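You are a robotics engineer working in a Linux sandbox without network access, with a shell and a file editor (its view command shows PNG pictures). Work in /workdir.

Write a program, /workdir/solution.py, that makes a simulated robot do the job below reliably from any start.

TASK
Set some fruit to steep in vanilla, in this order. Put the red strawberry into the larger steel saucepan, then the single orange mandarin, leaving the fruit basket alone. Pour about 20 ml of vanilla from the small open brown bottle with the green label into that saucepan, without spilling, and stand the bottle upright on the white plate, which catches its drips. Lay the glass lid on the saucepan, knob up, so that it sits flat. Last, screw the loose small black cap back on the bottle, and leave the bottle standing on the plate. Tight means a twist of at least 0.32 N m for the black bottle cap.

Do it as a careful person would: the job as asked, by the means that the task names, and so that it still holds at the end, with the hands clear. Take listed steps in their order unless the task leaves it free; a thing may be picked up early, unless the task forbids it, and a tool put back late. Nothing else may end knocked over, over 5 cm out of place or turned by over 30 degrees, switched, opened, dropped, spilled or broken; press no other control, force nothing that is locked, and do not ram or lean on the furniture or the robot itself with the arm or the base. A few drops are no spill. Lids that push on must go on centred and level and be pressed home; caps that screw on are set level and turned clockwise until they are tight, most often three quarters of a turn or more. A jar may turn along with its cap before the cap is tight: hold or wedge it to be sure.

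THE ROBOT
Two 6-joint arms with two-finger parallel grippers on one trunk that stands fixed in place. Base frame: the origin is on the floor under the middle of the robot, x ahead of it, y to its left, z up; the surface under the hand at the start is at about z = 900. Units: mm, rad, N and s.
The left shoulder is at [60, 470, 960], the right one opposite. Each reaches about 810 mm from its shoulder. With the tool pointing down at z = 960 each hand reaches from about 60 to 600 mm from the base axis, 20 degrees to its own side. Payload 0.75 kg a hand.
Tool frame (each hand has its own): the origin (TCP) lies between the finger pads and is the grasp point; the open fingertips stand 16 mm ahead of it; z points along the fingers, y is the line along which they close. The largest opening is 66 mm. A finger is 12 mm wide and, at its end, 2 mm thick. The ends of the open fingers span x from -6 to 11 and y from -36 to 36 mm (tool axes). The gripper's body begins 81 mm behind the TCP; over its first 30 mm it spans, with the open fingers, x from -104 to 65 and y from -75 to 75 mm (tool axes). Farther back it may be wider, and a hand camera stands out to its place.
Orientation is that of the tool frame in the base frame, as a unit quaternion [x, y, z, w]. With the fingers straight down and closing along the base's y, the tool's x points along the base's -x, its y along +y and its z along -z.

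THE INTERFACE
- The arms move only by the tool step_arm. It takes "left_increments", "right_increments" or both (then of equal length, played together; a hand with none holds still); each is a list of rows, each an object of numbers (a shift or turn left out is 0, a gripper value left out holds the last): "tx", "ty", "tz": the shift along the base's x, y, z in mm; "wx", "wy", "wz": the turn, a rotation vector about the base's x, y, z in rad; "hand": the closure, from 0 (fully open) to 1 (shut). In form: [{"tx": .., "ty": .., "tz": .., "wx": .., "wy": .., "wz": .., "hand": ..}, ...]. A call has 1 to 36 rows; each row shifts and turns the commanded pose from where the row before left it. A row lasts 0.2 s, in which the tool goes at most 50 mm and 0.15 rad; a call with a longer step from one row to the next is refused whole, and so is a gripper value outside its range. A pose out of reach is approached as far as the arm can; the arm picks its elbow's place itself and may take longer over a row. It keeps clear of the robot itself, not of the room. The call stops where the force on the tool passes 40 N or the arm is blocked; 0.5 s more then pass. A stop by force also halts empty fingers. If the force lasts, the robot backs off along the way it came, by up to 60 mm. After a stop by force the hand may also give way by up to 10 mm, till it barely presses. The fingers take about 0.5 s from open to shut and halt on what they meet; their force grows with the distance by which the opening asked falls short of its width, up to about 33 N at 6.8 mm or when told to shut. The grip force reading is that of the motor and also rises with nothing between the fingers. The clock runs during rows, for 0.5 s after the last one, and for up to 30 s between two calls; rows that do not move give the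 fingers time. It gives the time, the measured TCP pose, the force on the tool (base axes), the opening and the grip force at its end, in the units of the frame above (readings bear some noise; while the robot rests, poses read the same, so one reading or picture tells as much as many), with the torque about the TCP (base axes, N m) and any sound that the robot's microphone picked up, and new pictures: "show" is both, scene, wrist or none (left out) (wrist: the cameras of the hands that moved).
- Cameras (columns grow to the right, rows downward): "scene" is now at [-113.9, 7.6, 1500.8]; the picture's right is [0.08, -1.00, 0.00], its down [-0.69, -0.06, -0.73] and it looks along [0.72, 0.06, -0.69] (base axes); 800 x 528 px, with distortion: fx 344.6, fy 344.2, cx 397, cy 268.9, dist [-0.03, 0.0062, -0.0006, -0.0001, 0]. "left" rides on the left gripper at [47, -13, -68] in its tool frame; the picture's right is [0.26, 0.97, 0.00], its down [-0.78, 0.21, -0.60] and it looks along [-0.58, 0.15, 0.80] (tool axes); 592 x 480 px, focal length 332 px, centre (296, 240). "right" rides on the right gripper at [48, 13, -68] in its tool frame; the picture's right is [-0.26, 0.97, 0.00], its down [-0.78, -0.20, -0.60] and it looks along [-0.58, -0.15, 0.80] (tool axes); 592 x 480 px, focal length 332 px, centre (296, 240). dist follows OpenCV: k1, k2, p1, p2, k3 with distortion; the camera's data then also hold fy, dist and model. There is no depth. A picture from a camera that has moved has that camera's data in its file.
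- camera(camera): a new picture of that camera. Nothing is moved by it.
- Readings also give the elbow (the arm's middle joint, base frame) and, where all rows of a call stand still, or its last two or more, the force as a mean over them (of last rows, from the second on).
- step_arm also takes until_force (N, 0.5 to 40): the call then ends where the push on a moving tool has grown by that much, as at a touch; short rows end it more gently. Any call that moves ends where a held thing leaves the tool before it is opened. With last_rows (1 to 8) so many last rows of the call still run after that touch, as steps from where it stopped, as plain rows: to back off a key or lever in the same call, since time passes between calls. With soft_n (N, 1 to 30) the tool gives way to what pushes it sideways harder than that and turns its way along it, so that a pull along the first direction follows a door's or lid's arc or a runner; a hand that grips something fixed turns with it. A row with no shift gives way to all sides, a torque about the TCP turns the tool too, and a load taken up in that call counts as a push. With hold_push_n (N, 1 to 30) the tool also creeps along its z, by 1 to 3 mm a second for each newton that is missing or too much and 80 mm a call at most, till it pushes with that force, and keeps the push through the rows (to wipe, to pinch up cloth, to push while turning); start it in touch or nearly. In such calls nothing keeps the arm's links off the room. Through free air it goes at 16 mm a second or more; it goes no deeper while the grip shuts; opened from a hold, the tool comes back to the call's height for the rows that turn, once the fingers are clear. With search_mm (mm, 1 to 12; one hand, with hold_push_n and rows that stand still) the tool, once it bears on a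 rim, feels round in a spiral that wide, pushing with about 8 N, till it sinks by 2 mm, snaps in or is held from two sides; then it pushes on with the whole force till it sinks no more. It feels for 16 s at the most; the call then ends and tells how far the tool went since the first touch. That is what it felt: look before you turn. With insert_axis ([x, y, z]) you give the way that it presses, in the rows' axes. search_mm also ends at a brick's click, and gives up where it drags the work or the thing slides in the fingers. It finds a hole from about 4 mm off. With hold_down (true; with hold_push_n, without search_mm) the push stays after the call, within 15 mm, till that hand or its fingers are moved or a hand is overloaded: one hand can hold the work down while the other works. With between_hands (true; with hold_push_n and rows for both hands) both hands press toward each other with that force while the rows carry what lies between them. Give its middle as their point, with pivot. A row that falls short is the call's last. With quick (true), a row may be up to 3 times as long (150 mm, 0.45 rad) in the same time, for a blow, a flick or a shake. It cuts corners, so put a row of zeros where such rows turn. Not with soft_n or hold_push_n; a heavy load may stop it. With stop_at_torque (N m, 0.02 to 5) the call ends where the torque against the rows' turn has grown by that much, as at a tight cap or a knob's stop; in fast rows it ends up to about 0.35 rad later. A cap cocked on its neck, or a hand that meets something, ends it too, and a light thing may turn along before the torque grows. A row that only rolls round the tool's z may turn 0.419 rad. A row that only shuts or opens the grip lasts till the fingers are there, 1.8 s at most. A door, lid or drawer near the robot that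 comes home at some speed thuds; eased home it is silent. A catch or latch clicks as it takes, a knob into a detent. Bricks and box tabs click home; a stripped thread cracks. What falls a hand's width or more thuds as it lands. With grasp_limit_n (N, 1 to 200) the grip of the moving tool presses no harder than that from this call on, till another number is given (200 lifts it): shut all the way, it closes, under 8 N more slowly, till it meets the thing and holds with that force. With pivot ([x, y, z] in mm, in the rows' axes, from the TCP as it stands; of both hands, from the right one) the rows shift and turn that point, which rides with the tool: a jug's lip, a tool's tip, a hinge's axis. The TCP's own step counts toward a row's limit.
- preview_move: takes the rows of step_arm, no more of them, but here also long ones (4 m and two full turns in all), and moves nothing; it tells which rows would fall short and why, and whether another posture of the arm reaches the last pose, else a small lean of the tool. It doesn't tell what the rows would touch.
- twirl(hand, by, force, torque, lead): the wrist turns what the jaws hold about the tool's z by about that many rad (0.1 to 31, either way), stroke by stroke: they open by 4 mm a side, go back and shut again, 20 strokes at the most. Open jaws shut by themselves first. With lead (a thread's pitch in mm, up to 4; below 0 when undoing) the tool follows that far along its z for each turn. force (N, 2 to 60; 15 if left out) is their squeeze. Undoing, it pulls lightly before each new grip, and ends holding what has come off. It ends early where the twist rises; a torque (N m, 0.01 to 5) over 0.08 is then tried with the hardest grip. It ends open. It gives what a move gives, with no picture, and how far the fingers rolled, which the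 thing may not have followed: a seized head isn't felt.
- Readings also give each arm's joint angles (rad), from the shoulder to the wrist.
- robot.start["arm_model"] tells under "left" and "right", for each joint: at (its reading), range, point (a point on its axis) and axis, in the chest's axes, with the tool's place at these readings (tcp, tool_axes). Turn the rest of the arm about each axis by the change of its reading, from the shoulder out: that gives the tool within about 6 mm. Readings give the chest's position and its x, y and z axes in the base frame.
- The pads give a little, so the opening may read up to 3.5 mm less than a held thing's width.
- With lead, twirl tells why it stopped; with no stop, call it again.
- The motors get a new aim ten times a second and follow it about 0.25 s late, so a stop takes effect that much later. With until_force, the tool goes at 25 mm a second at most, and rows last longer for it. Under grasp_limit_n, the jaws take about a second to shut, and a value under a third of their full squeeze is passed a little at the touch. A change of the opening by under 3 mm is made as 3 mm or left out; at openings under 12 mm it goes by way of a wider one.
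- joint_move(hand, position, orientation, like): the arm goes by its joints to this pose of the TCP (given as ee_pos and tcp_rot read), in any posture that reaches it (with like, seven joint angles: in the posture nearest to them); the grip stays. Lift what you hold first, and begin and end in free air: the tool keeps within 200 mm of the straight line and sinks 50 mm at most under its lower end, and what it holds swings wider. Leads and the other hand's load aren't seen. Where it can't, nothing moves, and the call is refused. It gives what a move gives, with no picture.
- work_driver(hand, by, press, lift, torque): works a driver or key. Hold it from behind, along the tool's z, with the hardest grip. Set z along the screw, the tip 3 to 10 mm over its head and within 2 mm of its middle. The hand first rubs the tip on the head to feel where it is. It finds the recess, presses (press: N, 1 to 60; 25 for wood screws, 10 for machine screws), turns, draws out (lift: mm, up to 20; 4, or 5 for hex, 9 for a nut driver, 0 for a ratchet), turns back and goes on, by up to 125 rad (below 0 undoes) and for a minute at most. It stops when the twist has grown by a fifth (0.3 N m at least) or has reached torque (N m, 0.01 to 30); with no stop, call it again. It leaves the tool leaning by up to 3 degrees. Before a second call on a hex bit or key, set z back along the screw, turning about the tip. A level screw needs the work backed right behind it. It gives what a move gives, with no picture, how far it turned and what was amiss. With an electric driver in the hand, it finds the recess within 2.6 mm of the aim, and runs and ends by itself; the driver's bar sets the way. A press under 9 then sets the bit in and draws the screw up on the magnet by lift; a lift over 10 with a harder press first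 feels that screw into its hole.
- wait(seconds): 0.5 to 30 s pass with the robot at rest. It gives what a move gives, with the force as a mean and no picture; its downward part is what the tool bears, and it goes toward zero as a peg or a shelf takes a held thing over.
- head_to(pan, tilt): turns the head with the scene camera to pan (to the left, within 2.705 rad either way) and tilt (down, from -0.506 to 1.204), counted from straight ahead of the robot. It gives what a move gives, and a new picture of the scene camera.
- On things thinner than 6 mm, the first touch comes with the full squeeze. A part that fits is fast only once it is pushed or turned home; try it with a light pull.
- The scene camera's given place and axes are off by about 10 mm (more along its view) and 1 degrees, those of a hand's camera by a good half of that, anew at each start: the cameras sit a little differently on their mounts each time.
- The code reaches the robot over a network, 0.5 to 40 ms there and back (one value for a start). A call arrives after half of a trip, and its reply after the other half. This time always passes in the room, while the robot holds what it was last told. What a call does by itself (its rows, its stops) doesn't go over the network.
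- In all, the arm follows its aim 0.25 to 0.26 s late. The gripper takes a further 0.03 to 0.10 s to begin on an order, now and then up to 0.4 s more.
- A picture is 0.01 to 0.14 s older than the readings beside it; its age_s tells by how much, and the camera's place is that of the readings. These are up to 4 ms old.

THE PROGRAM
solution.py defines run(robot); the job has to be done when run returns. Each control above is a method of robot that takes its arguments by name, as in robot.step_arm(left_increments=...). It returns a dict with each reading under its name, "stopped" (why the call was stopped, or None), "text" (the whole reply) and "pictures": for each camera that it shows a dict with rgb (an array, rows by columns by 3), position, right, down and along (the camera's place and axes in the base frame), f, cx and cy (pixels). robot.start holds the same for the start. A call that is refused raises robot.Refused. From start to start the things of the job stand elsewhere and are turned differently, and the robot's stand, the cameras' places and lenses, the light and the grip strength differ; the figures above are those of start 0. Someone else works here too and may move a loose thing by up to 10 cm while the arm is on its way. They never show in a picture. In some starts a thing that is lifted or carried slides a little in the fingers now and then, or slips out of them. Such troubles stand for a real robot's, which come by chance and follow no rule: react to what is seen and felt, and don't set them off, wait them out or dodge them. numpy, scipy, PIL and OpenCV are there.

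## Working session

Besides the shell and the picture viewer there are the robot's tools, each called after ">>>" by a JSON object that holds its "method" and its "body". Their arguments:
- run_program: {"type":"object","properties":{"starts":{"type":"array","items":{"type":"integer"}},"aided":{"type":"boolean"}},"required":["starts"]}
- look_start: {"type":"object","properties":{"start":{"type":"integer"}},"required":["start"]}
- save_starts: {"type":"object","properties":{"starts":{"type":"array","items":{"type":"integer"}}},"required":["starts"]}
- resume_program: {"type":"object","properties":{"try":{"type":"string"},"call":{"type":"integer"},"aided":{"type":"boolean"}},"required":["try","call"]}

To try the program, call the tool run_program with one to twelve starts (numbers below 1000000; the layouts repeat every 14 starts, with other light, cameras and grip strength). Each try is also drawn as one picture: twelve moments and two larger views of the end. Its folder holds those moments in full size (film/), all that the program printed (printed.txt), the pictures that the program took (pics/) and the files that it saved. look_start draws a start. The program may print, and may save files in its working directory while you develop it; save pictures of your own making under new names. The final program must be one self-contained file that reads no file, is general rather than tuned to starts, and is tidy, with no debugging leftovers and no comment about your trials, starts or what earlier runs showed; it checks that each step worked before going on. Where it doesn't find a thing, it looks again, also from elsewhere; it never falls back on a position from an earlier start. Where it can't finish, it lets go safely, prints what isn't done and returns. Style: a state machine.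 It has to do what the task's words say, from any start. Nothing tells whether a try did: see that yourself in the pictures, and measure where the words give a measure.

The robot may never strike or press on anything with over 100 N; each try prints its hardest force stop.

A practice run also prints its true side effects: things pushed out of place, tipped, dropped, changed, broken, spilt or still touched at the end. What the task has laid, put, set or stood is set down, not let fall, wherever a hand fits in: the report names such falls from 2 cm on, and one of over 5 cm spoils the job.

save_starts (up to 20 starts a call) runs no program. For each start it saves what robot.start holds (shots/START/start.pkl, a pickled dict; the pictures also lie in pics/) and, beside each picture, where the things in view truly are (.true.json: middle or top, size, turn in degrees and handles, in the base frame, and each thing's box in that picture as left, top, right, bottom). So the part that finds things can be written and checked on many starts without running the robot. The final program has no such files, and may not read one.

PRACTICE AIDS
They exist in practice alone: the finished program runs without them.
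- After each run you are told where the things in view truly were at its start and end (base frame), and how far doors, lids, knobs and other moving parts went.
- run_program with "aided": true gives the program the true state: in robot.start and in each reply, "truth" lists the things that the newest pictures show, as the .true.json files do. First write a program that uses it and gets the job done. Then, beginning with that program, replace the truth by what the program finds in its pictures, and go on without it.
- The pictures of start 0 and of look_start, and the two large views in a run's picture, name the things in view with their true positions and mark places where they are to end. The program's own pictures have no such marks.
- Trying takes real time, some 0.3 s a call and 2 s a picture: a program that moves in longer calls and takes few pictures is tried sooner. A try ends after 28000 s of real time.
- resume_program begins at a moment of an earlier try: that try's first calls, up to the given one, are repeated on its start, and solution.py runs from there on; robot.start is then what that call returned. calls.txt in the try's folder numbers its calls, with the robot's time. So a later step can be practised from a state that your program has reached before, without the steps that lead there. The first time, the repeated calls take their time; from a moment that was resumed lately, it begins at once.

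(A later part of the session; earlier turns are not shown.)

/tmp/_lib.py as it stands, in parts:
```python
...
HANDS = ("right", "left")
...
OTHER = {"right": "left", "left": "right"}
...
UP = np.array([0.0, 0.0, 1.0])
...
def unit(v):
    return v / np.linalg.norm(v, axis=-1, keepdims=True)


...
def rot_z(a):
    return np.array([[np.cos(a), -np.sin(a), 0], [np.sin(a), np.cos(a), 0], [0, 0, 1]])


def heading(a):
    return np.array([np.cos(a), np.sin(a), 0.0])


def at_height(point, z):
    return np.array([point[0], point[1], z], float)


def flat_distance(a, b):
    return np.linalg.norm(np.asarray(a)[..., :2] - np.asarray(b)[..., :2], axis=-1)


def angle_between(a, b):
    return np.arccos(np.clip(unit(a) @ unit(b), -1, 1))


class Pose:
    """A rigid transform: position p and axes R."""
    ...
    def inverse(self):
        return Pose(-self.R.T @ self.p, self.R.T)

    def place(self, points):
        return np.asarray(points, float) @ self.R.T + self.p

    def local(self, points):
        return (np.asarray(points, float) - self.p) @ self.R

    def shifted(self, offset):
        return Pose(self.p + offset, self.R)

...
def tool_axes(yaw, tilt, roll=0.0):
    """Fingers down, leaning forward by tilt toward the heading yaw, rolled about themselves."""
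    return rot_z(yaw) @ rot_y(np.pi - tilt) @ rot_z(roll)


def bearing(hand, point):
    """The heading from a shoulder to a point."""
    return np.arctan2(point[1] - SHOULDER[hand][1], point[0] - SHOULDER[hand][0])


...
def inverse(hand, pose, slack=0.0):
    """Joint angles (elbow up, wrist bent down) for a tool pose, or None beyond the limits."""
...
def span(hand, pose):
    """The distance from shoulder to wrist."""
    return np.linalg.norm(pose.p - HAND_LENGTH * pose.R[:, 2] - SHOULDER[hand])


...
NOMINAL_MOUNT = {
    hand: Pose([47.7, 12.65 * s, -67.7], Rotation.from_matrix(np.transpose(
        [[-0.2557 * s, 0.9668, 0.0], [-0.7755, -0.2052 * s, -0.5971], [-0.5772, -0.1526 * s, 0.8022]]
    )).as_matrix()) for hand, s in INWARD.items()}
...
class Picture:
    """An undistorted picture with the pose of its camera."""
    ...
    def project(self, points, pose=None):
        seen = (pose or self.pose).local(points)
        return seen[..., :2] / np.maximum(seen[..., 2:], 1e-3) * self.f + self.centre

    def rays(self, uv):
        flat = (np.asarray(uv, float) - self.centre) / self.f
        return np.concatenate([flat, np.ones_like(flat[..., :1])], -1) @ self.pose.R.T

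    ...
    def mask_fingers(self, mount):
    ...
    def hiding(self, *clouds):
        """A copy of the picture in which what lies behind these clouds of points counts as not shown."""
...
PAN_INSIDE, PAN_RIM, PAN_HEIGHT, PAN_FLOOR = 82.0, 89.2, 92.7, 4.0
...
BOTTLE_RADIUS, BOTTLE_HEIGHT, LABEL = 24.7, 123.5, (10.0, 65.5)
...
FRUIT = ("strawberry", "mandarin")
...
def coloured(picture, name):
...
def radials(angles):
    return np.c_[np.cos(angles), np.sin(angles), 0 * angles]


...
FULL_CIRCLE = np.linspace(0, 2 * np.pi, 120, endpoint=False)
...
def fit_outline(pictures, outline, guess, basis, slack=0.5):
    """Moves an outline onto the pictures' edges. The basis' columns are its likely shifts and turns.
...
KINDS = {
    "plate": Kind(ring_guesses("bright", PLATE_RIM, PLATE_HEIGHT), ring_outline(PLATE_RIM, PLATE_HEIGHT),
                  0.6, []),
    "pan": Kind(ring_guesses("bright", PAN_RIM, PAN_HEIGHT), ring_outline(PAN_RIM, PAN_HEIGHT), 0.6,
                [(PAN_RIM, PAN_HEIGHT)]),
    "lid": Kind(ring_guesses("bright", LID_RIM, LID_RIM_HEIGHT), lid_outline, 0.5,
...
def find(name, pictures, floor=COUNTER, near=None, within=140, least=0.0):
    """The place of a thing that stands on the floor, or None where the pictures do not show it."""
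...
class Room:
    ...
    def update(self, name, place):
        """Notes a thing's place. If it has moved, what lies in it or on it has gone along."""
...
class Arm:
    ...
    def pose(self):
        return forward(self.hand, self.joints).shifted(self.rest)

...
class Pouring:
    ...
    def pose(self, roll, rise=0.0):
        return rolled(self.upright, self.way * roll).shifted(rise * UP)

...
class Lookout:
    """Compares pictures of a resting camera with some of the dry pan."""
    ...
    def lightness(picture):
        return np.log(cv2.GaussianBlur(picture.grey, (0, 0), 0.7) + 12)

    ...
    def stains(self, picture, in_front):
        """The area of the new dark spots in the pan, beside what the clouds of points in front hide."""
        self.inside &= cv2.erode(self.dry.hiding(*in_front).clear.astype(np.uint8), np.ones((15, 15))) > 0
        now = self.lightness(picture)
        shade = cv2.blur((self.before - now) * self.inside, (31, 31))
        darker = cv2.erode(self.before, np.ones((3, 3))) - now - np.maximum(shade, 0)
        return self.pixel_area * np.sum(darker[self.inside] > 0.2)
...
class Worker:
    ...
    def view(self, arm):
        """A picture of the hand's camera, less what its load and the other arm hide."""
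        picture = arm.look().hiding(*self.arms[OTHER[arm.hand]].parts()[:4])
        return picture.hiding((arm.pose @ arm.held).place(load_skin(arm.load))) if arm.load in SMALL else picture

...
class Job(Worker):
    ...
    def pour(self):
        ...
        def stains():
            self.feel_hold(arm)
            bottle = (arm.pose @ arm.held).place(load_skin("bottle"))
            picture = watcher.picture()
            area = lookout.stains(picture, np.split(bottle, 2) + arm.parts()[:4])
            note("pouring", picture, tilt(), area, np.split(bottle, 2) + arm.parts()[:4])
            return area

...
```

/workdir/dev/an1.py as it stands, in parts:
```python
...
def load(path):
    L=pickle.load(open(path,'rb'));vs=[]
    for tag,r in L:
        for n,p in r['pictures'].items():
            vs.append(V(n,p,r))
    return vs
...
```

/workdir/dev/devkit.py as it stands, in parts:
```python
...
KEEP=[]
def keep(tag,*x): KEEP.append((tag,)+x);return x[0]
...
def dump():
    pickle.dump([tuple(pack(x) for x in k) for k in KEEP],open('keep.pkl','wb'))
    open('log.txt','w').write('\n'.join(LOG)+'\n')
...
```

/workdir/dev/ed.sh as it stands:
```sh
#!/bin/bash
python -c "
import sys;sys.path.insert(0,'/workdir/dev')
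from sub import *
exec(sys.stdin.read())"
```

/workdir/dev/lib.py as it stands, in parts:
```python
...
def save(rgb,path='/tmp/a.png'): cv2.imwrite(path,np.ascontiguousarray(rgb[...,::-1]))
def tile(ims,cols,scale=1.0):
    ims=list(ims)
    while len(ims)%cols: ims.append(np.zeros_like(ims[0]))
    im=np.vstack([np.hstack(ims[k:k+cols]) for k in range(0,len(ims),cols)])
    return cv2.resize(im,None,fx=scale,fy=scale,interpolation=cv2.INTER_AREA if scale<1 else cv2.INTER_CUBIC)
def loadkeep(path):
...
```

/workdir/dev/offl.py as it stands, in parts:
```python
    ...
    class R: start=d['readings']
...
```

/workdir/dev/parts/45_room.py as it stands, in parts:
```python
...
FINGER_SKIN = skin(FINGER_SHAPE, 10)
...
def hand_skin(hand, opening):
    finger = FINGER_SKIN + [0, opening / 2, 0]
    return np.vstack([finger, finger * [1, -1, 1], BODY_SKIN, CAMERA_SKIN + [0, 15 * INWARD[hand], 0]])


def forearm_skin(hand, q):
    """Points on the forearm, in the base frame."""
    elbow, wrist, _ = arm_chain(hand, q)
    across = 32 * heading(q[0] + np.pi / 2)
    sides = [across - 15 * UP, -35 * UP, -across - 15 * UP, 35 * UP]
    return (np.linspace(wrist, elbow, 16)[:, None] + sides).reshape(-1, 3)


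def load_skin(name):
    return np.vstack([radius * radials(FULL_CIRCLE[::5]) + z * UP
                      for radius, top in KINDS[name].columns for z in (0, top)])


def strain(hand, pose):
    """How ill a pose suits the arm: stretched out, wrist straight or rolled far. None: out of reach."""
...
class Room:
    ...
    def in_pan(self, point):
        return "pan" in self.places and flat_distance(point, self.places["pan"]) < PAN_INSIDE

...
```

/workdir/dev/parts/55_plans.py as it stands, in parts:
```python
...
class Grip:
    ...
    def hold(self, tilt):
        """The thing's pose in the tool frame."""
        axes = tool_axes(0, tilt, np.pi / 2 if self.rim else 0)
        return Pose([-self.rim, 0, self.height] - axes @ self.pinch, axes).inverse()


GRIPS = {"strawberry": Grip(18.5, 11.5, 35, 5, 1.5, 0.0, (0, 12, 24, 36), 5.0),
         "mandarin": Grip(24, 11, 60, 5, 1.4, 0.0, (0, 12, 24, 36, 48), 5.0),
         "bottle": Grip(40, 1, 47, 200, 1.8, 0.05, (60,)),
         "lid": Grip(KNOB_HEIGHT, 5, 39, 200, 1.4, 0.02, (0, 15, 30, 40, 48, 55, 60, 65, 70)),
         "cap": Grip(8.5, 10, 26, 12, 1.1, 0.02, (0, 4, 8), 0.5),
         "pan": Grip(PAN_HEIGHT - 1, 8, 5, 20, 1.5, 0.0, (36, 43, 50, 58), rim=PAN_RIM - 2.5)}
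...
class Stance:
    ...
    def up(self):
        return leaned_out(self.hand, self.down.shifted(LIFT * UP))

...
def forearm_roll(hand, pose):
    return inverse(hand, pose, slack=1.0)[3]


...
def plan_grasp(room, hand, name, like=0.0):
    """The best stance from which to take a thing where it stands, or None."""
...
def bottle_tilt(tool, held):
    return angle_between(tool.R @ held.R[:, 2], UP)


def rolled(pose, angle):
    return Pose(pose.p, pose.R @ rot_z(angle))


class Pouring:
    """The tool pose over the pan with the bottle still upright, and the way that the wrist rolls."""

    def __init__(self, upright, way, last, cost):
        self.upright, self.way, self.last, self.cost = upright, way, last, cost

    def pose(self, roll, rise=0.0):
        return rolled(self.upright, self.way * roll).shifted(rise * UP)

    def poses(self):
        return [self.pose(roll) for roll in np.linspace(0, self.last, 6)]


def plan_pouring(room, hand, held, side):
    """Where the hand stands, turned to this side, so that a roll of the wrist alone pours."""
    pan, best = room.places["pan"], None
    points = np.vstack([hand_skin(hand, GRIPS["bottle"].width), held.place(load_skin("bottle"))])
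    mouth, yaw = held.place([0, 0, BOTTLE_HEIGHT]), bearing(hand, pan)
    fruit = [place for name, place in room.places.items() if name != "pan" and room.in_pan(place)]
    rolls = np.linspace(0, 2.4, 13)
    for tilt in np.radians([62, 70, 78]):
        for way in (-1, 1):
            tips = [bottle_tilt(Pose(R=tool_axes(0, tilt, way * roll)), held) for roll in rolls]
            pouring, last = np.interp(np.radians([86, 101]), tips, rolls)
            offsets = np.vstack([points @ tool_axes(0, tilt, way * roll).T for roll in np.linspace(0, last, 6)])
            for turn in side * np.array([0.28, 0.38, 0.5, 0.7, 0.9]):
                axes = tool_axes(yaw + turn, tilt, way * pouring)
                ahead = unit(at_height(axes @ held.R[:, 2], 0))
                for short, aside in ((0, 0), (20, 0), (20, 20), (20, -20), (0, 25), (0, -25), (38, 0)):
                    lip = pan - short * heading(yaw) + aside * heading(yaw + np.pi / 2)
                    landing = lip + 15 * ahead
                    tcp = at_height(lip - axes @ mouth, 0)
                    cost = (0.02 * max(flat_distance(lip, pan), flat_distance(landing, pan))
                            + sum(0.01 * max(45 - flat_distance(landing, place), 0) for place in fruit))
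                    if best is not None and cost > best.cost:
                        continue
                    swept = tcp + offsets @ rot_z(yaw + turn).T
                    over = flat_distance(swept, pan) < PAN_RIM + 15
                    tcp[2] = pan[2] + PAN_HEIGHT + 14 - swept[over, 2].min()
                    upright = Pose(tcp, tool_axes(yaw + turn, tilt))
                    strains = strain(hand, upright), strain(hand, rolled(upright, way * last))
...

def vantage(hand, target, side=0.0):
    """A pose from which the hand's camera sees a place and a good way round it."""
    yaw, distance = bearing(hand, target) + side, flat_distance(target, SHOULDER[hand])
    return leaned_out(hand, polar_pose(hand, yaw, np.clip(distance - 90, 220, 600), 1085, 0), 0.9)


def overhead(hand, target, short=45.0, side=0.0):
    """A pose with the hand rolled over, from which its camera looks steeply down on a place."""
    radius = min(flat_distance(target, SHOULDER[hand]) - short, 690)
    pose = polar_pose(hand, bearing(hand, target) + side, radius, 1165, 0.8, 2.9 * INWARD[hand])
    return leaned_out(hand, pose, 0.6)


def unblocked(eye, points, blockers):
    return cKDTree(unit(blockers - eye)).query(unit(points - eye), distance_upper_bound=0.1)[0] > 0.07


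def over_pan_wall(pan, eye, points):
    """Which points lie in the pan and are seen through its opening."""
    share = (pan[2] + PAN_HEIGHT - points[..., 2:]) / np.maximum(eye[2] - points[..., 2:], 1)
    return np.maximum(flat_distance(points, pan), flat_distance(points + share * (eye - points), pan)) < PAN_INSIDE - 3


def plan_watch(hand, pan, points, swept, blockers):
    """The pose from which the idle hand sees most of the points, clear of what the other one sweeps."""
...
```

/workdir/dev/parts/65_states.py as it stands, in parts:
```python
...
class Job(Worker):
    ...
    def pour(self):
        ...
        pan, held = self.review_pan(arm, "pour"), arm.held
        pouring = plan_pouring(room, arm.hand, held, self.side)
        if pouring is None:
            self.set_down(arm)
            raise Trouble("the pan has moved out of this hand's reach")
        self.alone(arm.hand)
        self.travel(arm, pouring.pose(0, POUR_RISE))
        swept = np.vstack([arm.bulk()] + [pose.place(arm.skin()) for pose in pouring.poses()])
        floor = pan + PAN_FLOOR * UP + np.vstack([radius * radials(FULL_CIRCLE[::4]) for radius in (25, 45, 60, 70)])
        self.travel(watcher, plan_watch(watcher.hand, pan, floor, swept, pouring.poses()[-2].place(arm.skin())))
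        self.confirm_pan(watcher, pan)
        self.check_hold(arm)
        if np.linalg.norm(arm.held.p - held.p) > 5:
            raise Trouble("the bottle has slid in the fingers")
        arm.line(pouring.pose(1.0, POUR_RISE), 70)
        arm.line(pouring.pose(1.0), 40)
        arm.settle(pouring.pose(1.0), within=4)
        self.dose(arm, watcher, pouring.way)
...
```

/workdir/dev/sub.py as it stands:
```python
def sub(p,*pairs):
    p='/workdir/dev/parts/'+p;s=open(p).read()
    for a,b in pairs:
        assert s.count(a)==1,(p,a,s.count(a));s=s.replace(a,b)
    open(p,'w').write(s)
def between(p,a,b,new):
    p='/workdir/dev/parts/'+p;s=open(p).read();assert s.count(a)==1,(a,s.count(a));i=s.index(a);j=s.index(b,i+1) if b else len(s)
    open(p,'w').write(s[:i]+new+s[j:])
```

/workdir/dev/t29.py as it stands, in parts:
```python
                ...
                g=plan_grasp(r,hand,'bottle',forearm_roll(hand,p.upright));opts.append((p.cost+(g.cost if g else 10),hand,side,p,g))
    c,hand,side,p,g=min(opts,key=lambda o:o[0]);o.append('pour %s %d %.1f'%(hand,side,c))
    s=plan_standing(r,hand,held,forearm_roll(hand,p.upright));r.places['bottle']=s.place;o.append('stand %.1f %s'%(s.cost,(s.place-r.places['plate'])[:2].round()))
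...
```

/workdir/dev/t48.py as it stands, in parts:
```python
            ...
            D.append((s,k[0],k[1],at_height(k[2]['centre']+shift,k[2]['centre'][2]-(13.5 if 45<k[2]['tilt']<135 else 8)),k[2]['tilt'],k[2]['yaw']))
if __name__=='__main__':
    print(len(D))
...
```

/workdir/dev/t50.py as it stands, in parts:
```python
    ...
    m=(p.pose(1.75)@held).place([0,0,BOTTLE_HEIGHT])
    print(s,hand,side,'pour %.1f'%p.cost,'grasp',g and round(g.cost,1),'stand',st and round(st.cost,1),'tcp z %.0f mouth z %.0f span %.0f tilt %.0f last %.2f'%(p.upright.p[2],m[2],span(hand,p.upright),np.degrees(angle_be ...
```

View /tmp/a.png

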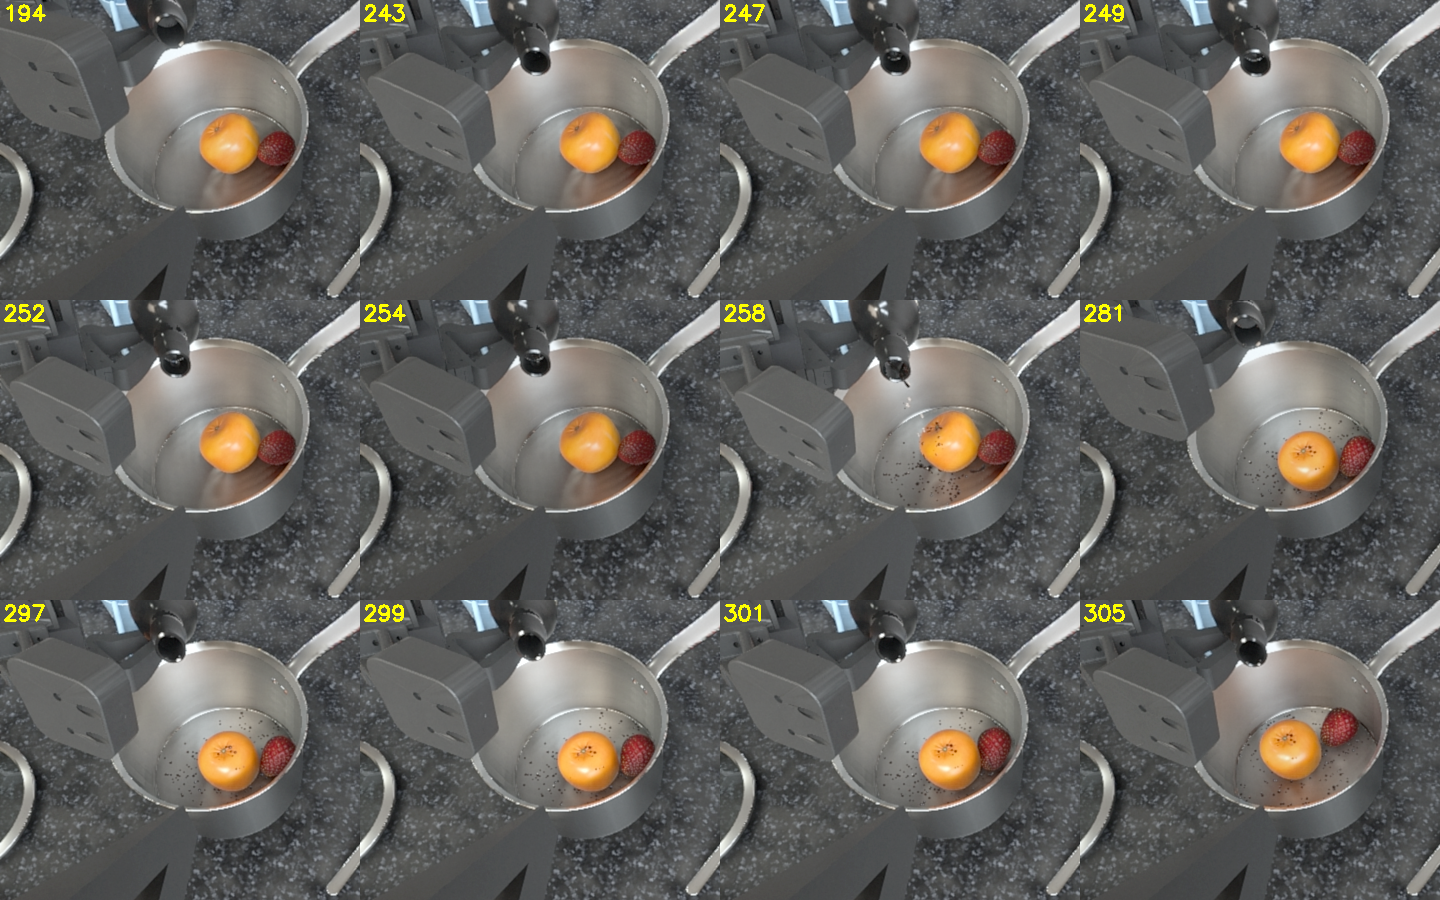

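```bash
cd /workdir/dev
cat > t62.py <<'E'
from lib import *
import json
D={}
def slim(p): return dict(rgb=p.rgb,pose=(p.pose.p,p.pose.R),clear=p.clear,f=p.f,centre=p.centre,K=p.K)
for d in sorted(glob.glob('/workdir/runs/0[234]*/keep.pkl')):
    if int(d.split('/')[3][:3])<28: continue
    K=loadkeep(d)
    dry=[k for k in K if k[0]=='dry'];pour=[k for k in K if k[0]=='pour'];after=[k for k in K if k[0]=='after']
    if len(dry)<3 or not pour or len(pour[0])<5 or not isinstance(pour[0][3],list): continue
    D[d.split('/')[3]]=dict(pan=dry[0][2],dry=[slim(k[1]) for k in dry[-3:]],pour=[(slim(k[1]),k[2],k[3]) for k in pour],after=[slim(k[1]) for k in after])
d='/workdir/runs/048_start29/pics/'
def pic(n):
    j=json.load(open(d+'%d_right.json'%n));j['rgb']=cv2.imread(d+'%d_right.png'%n)[...,::-1];p=Picture(j,'right');p.mask_fingers(NOMINAL_MOUNT['right']);return p
ns=sorted(int(os.path.basename(f)[:3]) for f in glob.glob(d+'*_right.png'))
for name,drys,lo,hi,aft in(('29a',(192,194,196),197,258,None),('29b',(278,281,283),284,305,311)):
    ps=[pic(n) for n in drys];pan=find('pan',ps[:1]);pan=fit_outline(ps[:1],KINDS['pan'].outline,Pose(pan),np.eye(6)[:,:3]*8)[0].p
    cloud=lambda box:ps[0].pose.p+ps[0].rays(box)*100
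    front=[cloud([[0,0],[195,0],[195,60],[130,70],[0,60]]),cloud([[0,50],[130,70],[140,170],[0,150]]),cloud([[155,40],[195,40],[195,80],[155,80]])]
    D[name]=dict(pan=pan,dry=[slim(p) for p in ps],pour=[(slim(pic(n)),77+0.33*i,front) for i,n in enumerate(n for n in ns if lo<=n<=hi)],after=[slim(pic(aft))] if aft else [])
pickle.dump(D,open('/tmp/pours.pkl','wb'));print({k:len(v['pour']) for k,v in D.items()})
E
python t62.py; ls -la /tmp/pours.pkl
```

```text
{'036_start0': 22, '036_start7': 29, '036_start8': 27, '036_start9': 25, '038_start10': 21, '038_start12': 32, '038_start3': 15, '038_start31': 25, '038_start8': 29, '042_start17': 18, '042_start24': 25, '042_start25': 28, '042_start26': 20, '045_start17': 21, '045_start27': 25, '045_start30': 31, '045_start32': 31, '048_start28': 41, '048_start33': 24, '048_start34': 24, '048_start36': 30, '29a': 29, '29b': 10}
-rw-r--r-- 1 agent agent 777180231 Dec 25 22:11 /tmp/pours.pkl
```

```bash
cd /workdir/dev; cat > t63.py <<'E'
from lib import *
D=pickle.load(open('/tmp/pours.pkl','rb'))
def P(d):
    p=Picture.__new__(Picture);p.__dict__.update(d);p.pose=Pose(*d['pose']);p.tones={};p.grey=cv2.cvtColor(p.rgb,cv2.COLOR_RGB2GRAY).astype(np.float32);return p
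def disc(n): return cv2.getStructuringElement(cv2.MORPH_ELLIPSE,(n,n))
def edges(p):
    red=cv2.morphologyEx(coloured(p,'red').astype(np.uint8),cv2.MORPH_OPEN,disc(5))
    orange=cv2.morphologyEx(coloured(p,'orange').astype(np.uint8),cv2.MORPH_CLOSE,disc(15))
    return (cv2.dilate(red,disc(17))|cv2.morphologyEx(orange,cv2.MORPH_GRADIENT,disc(11)))>0
def hat(l): return cv2.morphologyEx(l,cv2.MORPH_BLACKHAT,disc(7))
if __name__=='__main__':
  for name,v in D.items():
    dry=[P(d) for d in v['dry']];L=Lookout(dry,v['pan']);old=[];new=[]
    H=np.max([hat(L.lightness(p)) for p in dry],0);H0=np.min([hat(L.lightness(p)) for p in dry],0);E=edges(dry[-1])
    for d,tilt,front in v['pour']:
        p=P(d);old.append(L.stains(p,front));h=hat(L.lightness(p));m=L.inside&~E&~edges(p)
        come=np.sum((h-cv2.dilate(H,np.ones((3,3))))[m]>0.15);gone=np.sum((H0-cv2.dilate(h,np.ones((3,3))))[m]>0.15)
        new.append((come*L.pixel_area,gone*L.pixel_area))
    print(name.ljust(11),'max before %.0f/%.0f |'%(max(old[:-7]+[0]),max([a-b for a,b in new[:-7]]+[0])),' '.join('%.0f:%.0f-%.0f'%(o,*n) for o,n in list(zip(old,new))[-7:]))
E
python t63.py
```

```text
036_start0  max before 20/8 | 27:17-33 21:23-39 73:47-45 76:41-39 91:53-42 334:353-36 3577:719-83
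036_start7  max before 11/7 | 0:1-0 0:0-0 3:8-0 37:36-0 79:79-0 208:243-0 4992:914-17
036_start8  max before 0/1 | 0:0-0 0:0-0 0:1-0 27:45-0 86:112-15 271:235-28 4957:792-4
036_start9  max before 1/1 | 0:0-0 3:3-0 0:0-0 1:0-0 35:36-0 268:131-0 3646:736-14
038_start10 max before 6/9 | 2:6-0 6:4-0 1:4-0 1:2-0 4:2-0 141:161-0 313:277-0
038_start12 max before 6/5 | 0:2-6 0:10-7 0:13-9 59:102-9 118:189-9 183:196-22 940:299-21
038_start3  max before 4/5 | 0:0-0 1:0-0 0:2-0 0:1-0 7:5-0 92:144-0 343:231-1
038_start31 max before 10/6 | 0:0-1 0:0-1 0:0-1 0:0-3 35:49-0 97:112-1 343:452-1
038_start8  max before 6/1 | 0:1-0 0:0-0 0:0-0 0:5-0 35:73-5 169:234-6 305:412-3
042_start17 max before 5/7 | 1:5-0 3:5-0 3:7-0 36:30-0 57:77-0 638:200-23 4531:553-10
042_start24 max before 9/4 | 0:3-0 0:4-0 0:1-0 0:1-0 100:176-0 247:340-0 5233:1396-5
042_start25 max before 5/6 | 3:3-1 3:3-0 0:0-0 0:0-0 0:0-1 215:283-1 5872:1164-1
042_start26 max before 7/6 | 1:0-0 2:0-0 2:0-0 2:11-0 153:153-0 300:343-0 6353:764-16
045_start17 max before 15/7 | 49:18-15 10:28-16 46:25-19 49:53-25 19:70-27 251:214-45 2833:551-89
045_start27 max before 114/0 | 77:0-4 55:0-3 62:0-1 50:0-5 131:110-15 301:309-8 2992:580-32
045_start30 max before 5/5 | 5:0-0 5:0-0 0:0-0 23:18-7 48:4-18 605:2-29 1637:353-27
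045_start32 max before 72/4 | 104:56-0 80:59-0 44:57-0 44:53-0 63:42-0 475:115-0 4769:925-8
048_start28 max before 95/42 | 86:75-51 90:61-53 112:59-55 146:67-39 176:128-41 553:201-56 2733:404-41
048_start33 max before 5/4 | 0:1-0 6:1-0 14:0-0 14:2-0 15:2-0 222:201-0 5200:1435-34
048_start34 max before 36/60 | 64:34-10 75:44-7 74:54-10 162:81-6 171:171-14 361:346-23 4230:377-43
048_start36 max before 6/2 | 28:27-7 37:32-4 34:32-1 63:80-2 117:164-4 253:376-10 5347:943-40
29a         max before 17/6 | 14:0-1 16:0-4 30:0-6 23:0-11 26:0-13 47:0-6 234:264-9
29b         max before 3/0 | 0:0-3 0:1-3 1:4-3 3:1-3 3:10-0 348:22-4 1514:88-107
```

```bash
cd /workdir/dev; cat > t64.py <<'E'
from t63 import *
import sys
ims=[]
for a in sys.argv[1:]:
    name,idx=a.split(':');v=D[name];idx=[int(i)%len(v['pour']) for i in idx.split(',')]
    dry=[P(d) for d in v['dry']];L=Lookout(dry,v['pan'])
    H=np.max([hat(L.lightness(p)) for p in dry],0);E=edges(dry[-1])
    for i,(d,tilt,front) in enumerate(v['pour']):
        p=P(d);L.stains(p,front)
        if i not in idx: continue
        now=L.lightness(p);shade=cv2.blur((L.before-now)*L.inside,(31,31));darker=(cv2.erode(L.before,np.ones((3,3)))-now-np.maximum(shade,0)>0.2)&L.inside
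        come=(hat(now)-cv2.dilate(H,np.ones((3,3)))>0.15)&L.inside&~E&~edges(p)
        im=(255*(p.rgb/255.)**0.7).astype(np.uint8);im[darker]=(0,80,255);im[come]=(255,0,255);im[come&darker]=(0,255,0)
        im[cv2.morphologyEx(L.inside.astype(np.uint8),cv2.MORPH_GRADIENT,np.ones((2,2)))>0]=(255,255,0)
        c=L.dry.project(v['pan']+80*UP).astype(int)
        im=cv2.resize(cv2.copyMakeBorder(im,150,150,150,150,0)[c[1]+30:c[1]+270,c[0]+30:c[0]+270],None,fx=1.5,fy=1.5,interpolation=cv2.INTER_NEAREST);cv2.putText(im,'%s %d %.1f'%(name[1:],i-len(v['pour']),tilt),(2,14),0,0.5,(255,255,0),1);ims.append(im)
save(tile(ims,4))
E
python t64.py 036_start0:-4 045_start17:-5,-3 045_start27:-7 045_start32:-7,-3 045_start30:-2 048_start34:-6 048_start28:-12,-6,-3,-2
```

```text
(no output)
```

View /tmp/a.png

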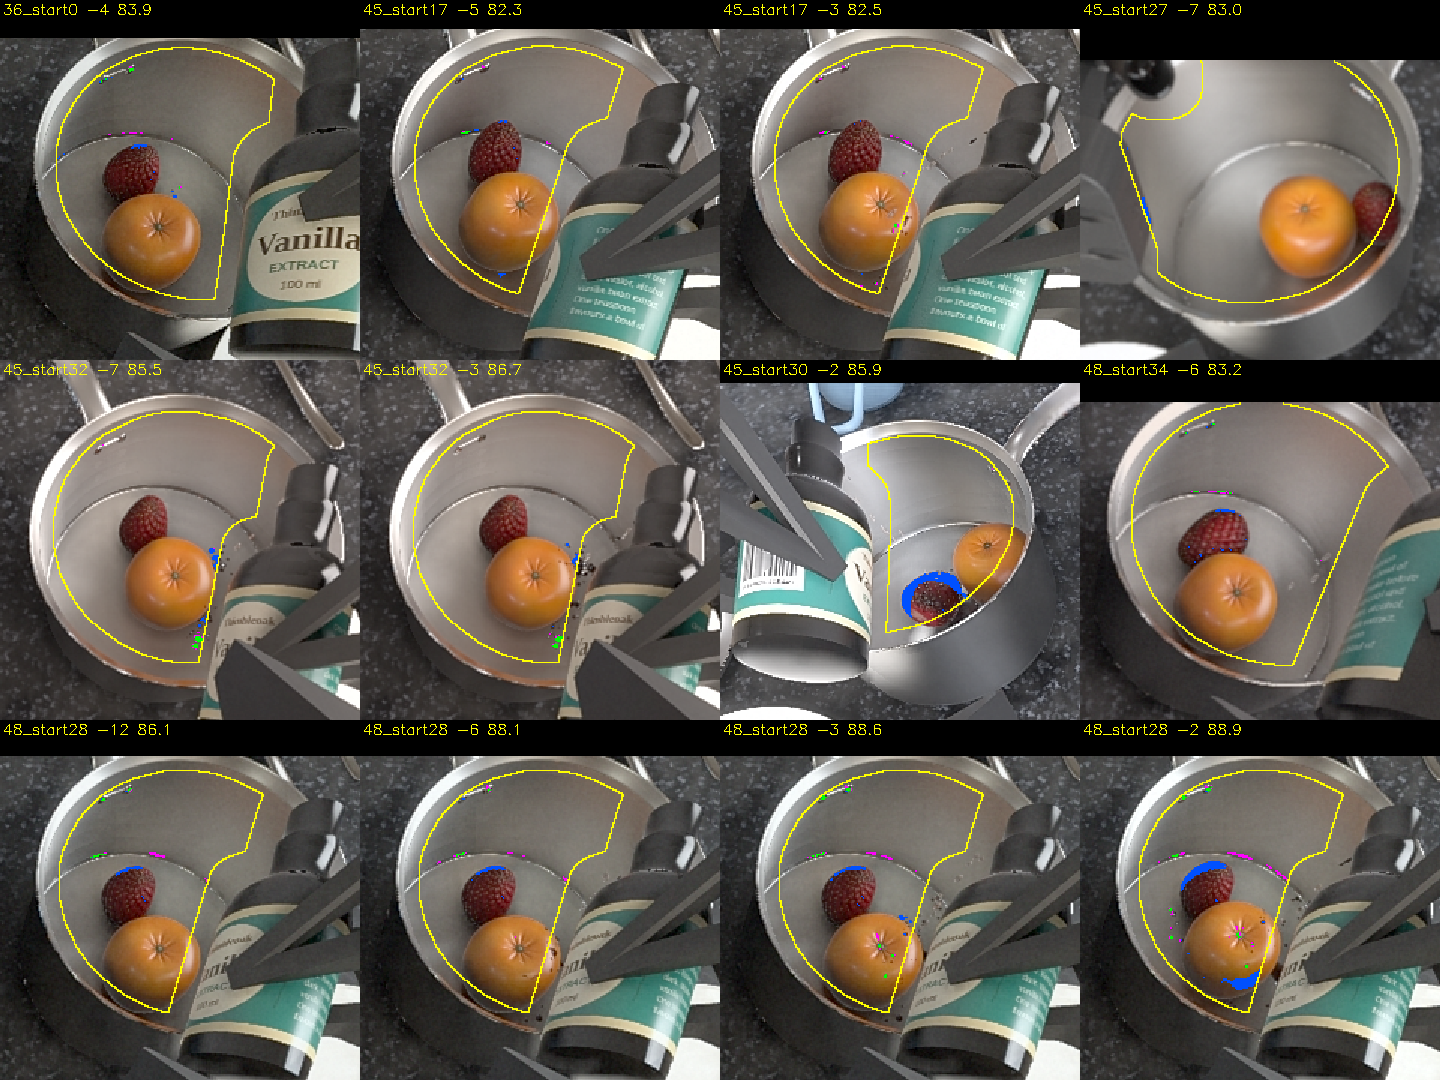

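```bash
cd /workdir/dev; cat > t65.py <<'E'
from t63 import *
def fruit(p):
    red=cv2.morphologyEx(coloured(p,'red').astype(np.uint8),cv2.MORPH_OPEN,disc(5))
    orange=cv2.morphologyEx(coloured(p,'orange').astype(np.uint8),cv2.MORPH_CLOSE,disc(15))
    return (cv2.dilate(red,disc(11))|cv2.morphologyEx(orange,cv2.MORPH_GRADIENT,disc(7)))>0
for name,v in D.items():
    dry=[P(d) for d in v['dry']];L=Lookout(dry,v['pan']);old=[];new=[];pool=[]
    H=cv2.dilate(np.max([hat(L.lightness(p)) for p in dry],0),disc(7))
    floor=~L.dry.hiding(v['pan']+PAN_FLOOR*UP+(PAN_INSIDE-2)*radials(FULL_CIRCLE)).clear
    for d,tilt,front in v['pour']:
        p=P(d);old.append(L.stains(p,front));now=L.lightness(p);h=hat(now);m=L.inside&~fruit(p)
        new.append(L.pixel_area*np.sum((h-H)[m]>0.13))
        dd=(L.lightness(dry[-1])-now)[L.inside]
        pool.append((np.sum(dd>0.3)-np.sum(dd<-0.3))/np.sum(floor&L.inside))
    print(name.ljust(11),'before %.0f |'%(max(new[:-9]+[0])),' '.join('%.0f'%n for n in new[-9:]).ljust(45),'| old',' '.join('%.0f'%n for n in old[-5:-1]).ljust(16),'| pool %.2f %.2f'%tuple(pool[-2:]))
E
python t65.py
```

```text
036_start0  before 2 | 0 2 0 11 14 18 27 387 764                     | old 73 76 91 334     | pool -0.00 0.74
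036_start7  before 7 | 0 3 1 0 9 47 110 302 1153                     | old 3 37 79 208      | pool 0.01 0.54
036_start8  before 0 | 0 0 0 0 0 62 120 284 974                      | old 0 27 86 271      | pool 0.01 0.34
036_start9  before 3 | 0 0 0 3 0 0 42 200 1043                       | old 0 1 35 268       | pool 0.04 0.38
038_start10 before 5 | 0 0 4 1 0 1 0 178 302                         | old 1 1 4 141        | pool 0.01 0.02
038_start12 before 5 | 5 2 4 9 15 105 205 204 372                    | old 0 59 118 183     | pool -0.00 0.13
038_start3  before 2 | 0 2 0 0 1 0 2 148 281                         | old 0 0 7 92         | pool 0.01 0.02
038_start31 before 9 | 0 0 0 0 0 0 52 118 454                        | old 0 0 35 97        | pool 0.02 0.02
038_start8  before 1 | 0 0 1 0 0 8 76 258 459                        | old 0 0 35 169       | pool 0.01 0.02
042_start17 before 1 | 0 1 1 1 3 39 75 283 824                       | old 3 36 57 638      | pool 0.06 0.13
042_start24 before 3 | 0 0 0 0 1 0 204 371 1640                      | old 0 0 100 247      | pool 0.01 0.34
042_start25 before 4 | 0 1 3 3 0 0 0 292 1423                        | old 0 0 0 215        | pool 0.01 0.35
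042_start26 before 6 | 0 0 0 0 0 9 183 389 1138                      | old 2 2 153 300      | pool 0.01 0.37
045_start17 before 6 | 6 4 9 6 12 25 34 192 738                      | old 46 49 19 251     | pool 0.02 -0.03
045_start27 before 0 | 0 0 0 0 0 0 129 348 705                       | old 62 50 131 301    | pool 0.03 0.70
045_start30 before 5 | 2 0 0 0 0 20 18 5 446                         | old 0 23 48 605      | pool 0.13 0.09
045_start32 before 3 | 10 34 86 83 75 72 71 121 1558                 | old 44 44 63 475     | pool 0.03 0.41
048_start28 before 16 | 14 16 14 11 19 33 61 137 502                  | old 112 146 176 553  | pool -0.03 0.29
048_start33 before 1 | 0 1 0 0 0 2 1 202 1777                        | old 14 14 15 222     | pool 0.02 0.35
048_start34 before 33 | 7 1 1 14 27 64 171 404 652                    | old 74 162 171 361   | pool -0.02 0.49
048_start36 before 5 | 2 0 31 40 38 96 204 404 1333                  | old 34 63 117 253    | pool 0.01 0.30
29a         before 6 | 0 0 0 0 0 0 0 0 315                           | old 30 23 26 47      | pool 0.03 0.02
29b         before 0 | 0 0 0 1 1 0 7 9 183                           | old 1 3 3 348        | pool 0.05 0.56
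```

```bash
cd /workdir/dev; cat offl.py; ./ed.sh <<'E'
sub('45_room.py',("for radius, top in KINDS[name].columns for z in (0, top)])","for radius, top in KINDS[name].columns for z in np.linspace(0, top, int(top / 20) + 2)])"))
between('55_plans.py',"class Pouring:","def vantage(",'''class Pouring:
    """The tool pose over the pan with the bottle still upright, the way and the angle by which the
    wrist rolls, and the points of the pan's floor round where the vanilla lands."""

    def __init__(self, upright, way, last, splash, cost):
        self.upright, self.way, self.last, self.splash, self.cost = upright, way, last, splash, cost

    def pose(self, roll, rise=0.0):
        return rolled(self.upright, self.way * roll).shifted(rise * UP)

    def poses(self):
        return [self.pose(roll) for roll in np.linspace(0, self.last, 6)]


def plan_pouring(room, hand, held, side):
    """Where the hand stands, turned to this side, so that a roll of the wrist alone pours, beside
    the fruit and in the other hand's view."""
    pan, best = room.places["pan"], None
    points = np.vstack([hand_skin(hand, GRIPS["bottle"].width), held.place(load_skin("bottle"))])
    mouth, yaw = held.place([0, 0, BOTTLE_HEIGHT]), bearing(hand, pan)
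    fruit = [room.places[name] for name in FRUIT if room.in_pan(room.places[name])]
    eye = (overhead(OTHER[hand], pan, 100) @ NOMINAL_MOUNT[OTHER[hand]]).p
    patch = PAN_FLOOR * UP + np.vstack([radius * radials(FULL_CIRCLE[::10]) for radius in (12, 28)])
    rolls = np.linspace(0, 2.4, 13)
    for tilt in np.radians([62, 70, 78]):
        for way in (-1, 1):
            tips = [bottle_tilt(Pose(R=tool_axes(0, tilt, way * roll)), held) for roll in rolls]
            pouring, last = np.interp(np.radians([86, 101]), tips, rolls)
            offsets = np.vstack([points @ tool_axes(0, tilt, way * roll).T for roll in np.linspace(0, last, 6)])
            for turn in side * np.array([0.28, 0.38, 0.5, 0.7, 0.9]):
                axes = tool_axes(yaw + turn, tilt, way * pouring)
                ahead = unit(at_height(axes @ held.R[:, 2], 0))
                for short, aside in ((0, 0), (20, 0), (20, 20), (20, -20), (0, 25), (0, -25), (38, 0), (-20, 0)):
                    lip = pan - short * heading(yaw) + aside * heading(yaw + np.pi / 2)
                    landing = lip + 15 * ahead
                    tcp = at_height(lip - axes @ mouth, 0)
                    cost = (0.02 * max(flat_distance(lip, pan), flat_distance(landing, pan))
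                            + sum(0.015 * max(50 - flat_distance(landing, place), 0) for place in fruit))
                    if best is not None and cost > best.cost:
                        continue
                    swept = tcp + offsets @ rot_z(yaw + turn).T
                    over = flat_distance(swept, pan) < PAN_RIM + 15
                    tcp[2] = pan[2] + PAN_HEIGHT + 14 - swept[over, 2].min()
                    upright = Pose(tcp, tool_axes(yaw + turn, tilt))
                    strains = strain(hand, upright), strain(hand, rolled(upright, way * last))
                    if None in strains or abs(inverse(hand, upright)[5] + way * last) > 2.9:
                        continue
                    splash = landing + patch
                    shown = over_pan_wall(pan, eye, splash) & unblocked(eye, splash, tcp + points @ axes.T)
                    cost += (max(strains) + 0.01 * (tcp[2] + (axes @ mouth)[2] - pan[2] - PAN_HEIGHT)
                             + 3 * (1 - shown.mean()))
                    if best is None or cost < best.cost:
                        best = Pouring(upright, way, last, splash, cost)
    return best


''')
sub('65_states.py',("""        floor = pan + PAN_FLOOR * UP + np.vstack([radius * radials(FULL_CIRCLE[::4]) for radius in (25, 45, 60, 70)])
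""","""        floor = np.vstack([pouring.splash, pan + PAN_FLOOR * UP + 60 * radials(FULL_CIRCLE[::6])])
"""))
E
cat > t66.py <<'E'
from lib import *
import re
def thaw(x):
    if isinstance(x,tuple) and len(x)==3 and isinstance(x[0],str) and x[0]=='@':
        c=globals()[x[1]];o=c.__new__(c);o.__dict__.update(thaw(x[2]));return o
    return {k:thaw(v) for k,v in x.items()} if isinstance(x,dict) else x
for run in '048_start28 048_start29 045_start30 045_start17 045_start32 048_start33 048_start34 048_start35 048_start36 036_start9 042_start24 042_start25 042_start26 045_start27'.split():
    for f in sorted(glob.glob('/workdir/runs/%s/state_*'%run),key=lambda f:int(f.split('_')[-1][:-4])):
        d=thaw(pickle.load(open(f,'rb')))['job']
        if not d['fruit']: break
    room=d['room'];pan=room.places['pan'];held=GRIPS['bottle'].hold(GRIPS['bottle'].tilts[0]);opts=[];t0=time.time()
    for hand in HANDS:
        for side in(-1,1):
            p=plan_pouring(room,hand,held,side)
            if p:
                g=plan_grasp(room,hand,'bottle',forearm_roll(hand,p.upright));opts.append((p.cost+(g.cost if g else 10),hand,side,p))
    t0=time.time()-t0
    c,hand,side,p=min(opts,key=lambda o:o[0]);w=OTHER[hand]
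    sk=np.vstack([hand_skin(hand,47),held.place(load_skin('bottle'))]);up=p.pose(0,15)
    swept=np.vstack([up.place(sk),forearm_skin(hand,inverse(hand,up,1))]+[q.place(sk) for q in p.poses()])
    floor=np.vstack([p.splash,pan+PAN_FLOOR*UP+60*radials(FULL_CIRCLE[::6])]);bl=p.poses()[-2].place(sk)
    W=plan_watch(w,pan,floor,swept,bl);cam=W@NOMINAL_MOUNT[w];seen=cam.local(floor)
    sh=np.all(np.abs(seen[:,:2])<seen[:,2:]*[0.85,0.68],1)&over_pan_wall(pan,cam.p,floor)&unblocked(cam.p,floor,np.vstack([bl,W.place(hand_skin(w,66)[:2*len(FINGER_SKIN)])]))
    print(run[4:],hand,side,'way',p.way,'cost %.1f'%c,'span %.0f'%span(hand,p.upright),'lipz %.0f'%(p.poses()[-2]@held).place([0,0,123.5])[2],'land',(p.splash.mean(0)-pan)[:2].round(),'fruit d',[round(flat_distance(p.splash.mean(0),room.places[n])) for n in FRUIT],'seen %.2f %.2f'%(sh[:24].mean(),sh[24:].mean()),'ang %.0f'%np.degrees(angle_between(cam.p-pan,UP)),'t %.1f'%t0)
E
python t66.py
```

```text
from lib import *
def thaw(x):
    if isinstance(x,tuple) and len(x)==3 and isinstance(x[0],str) and x[0]=='@':
        c=globals()[x[1]];o=c.__new__(c);o.__dict__.update(thaw(x[2]));return o
    return {k:thaw(v) for k,v in x.items()} if isinstance(x,dict) else x
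def job_at(run,n):
    d=thaw(pickle.load(open('/workdir/runs/%s/state_%d.pkl'%(run,n),'rb')))
    class R: start=d['readings']
    job=Job(R);job.__dict__.update(d['job'])
    for h,a in job.arms.items(): a.__dict__.update(d['arms'][h])
    return job
def tl(p): return round(np.degrees(angle_between(p.R[:,2],-UP)))
start28 right -1 way -1 cost 3.5 span 535 lipz 1074 land [-38. -17.] fruit d [68, 33] seen 1.00 0.85 ang 23 t 0.7
start29 left 1 way 1 cost 3.1 span 527 lipz 1066 land [ -8. -13.] fruit d [52, 29] seen 0.88 0.50 ang 31 t 0.6
start30 left 1 way 1 cost 3.5 span 474 lipz 1066 land [6. 8.] fruit d [26, 58] seen 1.00 0.45 ang 36 t 0.6
start17 right -1 way -1 cost 3.4 span 534 lipz 1074 land [-38. -16.] fruit d [78, 41] seen 1.00 0.85 ang 23 t 0.7
start32 right -1 way -1 cost 3.5 span 546 lipz 1074 land [-38. -16.] fruit d [68, 34] seen 1.00 0.85 ang 23 t 0.7
start33 right -1 way -1 cost 3.3 span 541 lipz 1074 land [-37. -17.] fruit d [79, 47] seen 1.00 0.85 ang 23 t 0.7
start34 right -1 way -1 cost 3.9 span 585 lipz 1074 land [-37. -17.] fruit d [59, 35] seen 0.96 0.85 ang 23 t 0.6
start35 right -1 way -1 cost 3.3 span 562 lipz 1066 land [-25.  -4.] fruit d [71, 36] seen 0.96 0.60 ang 24 t 0.7
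start36 right -1 way -1 cost 3.1 span 526 lipz 1066 land [-23.  -0.] fruit d [62, 33] seen 0.92 0.65 ang 24 t 0.7
start9 right -1 way -1 cost 3.1 span 525 lipz 1066 land [-23.   1.] fruit d [70, 33] seen 0.92 0.60 ang 25 t 0.7
start24 right -1 way -1 cost 3.3 span 538 lipz 1074 land [-38. -16.] fruit d [79, 50] seen 1.00 0.85 ang 23 t 0.7
start25 right -1 way -1 cost 3.9 span 588 lipz 1074 land [-37. -17.] fruit d [85, 49] seen 0.96 0.85 ang 23 t 0.6
start26 right -1 way -1 cost 3.4 span 543 lipz 1074 land [-38. -17.] fruit d [75, 44] seen 1.00 0.85 ang 23 t 0.7
start27 left 1 way 1 cost 3.2 span 508 lipz 1066 land [-23.  -2.] fruit d [71, 36] seen 0.92 0.60 ang 30 t 0.6
```

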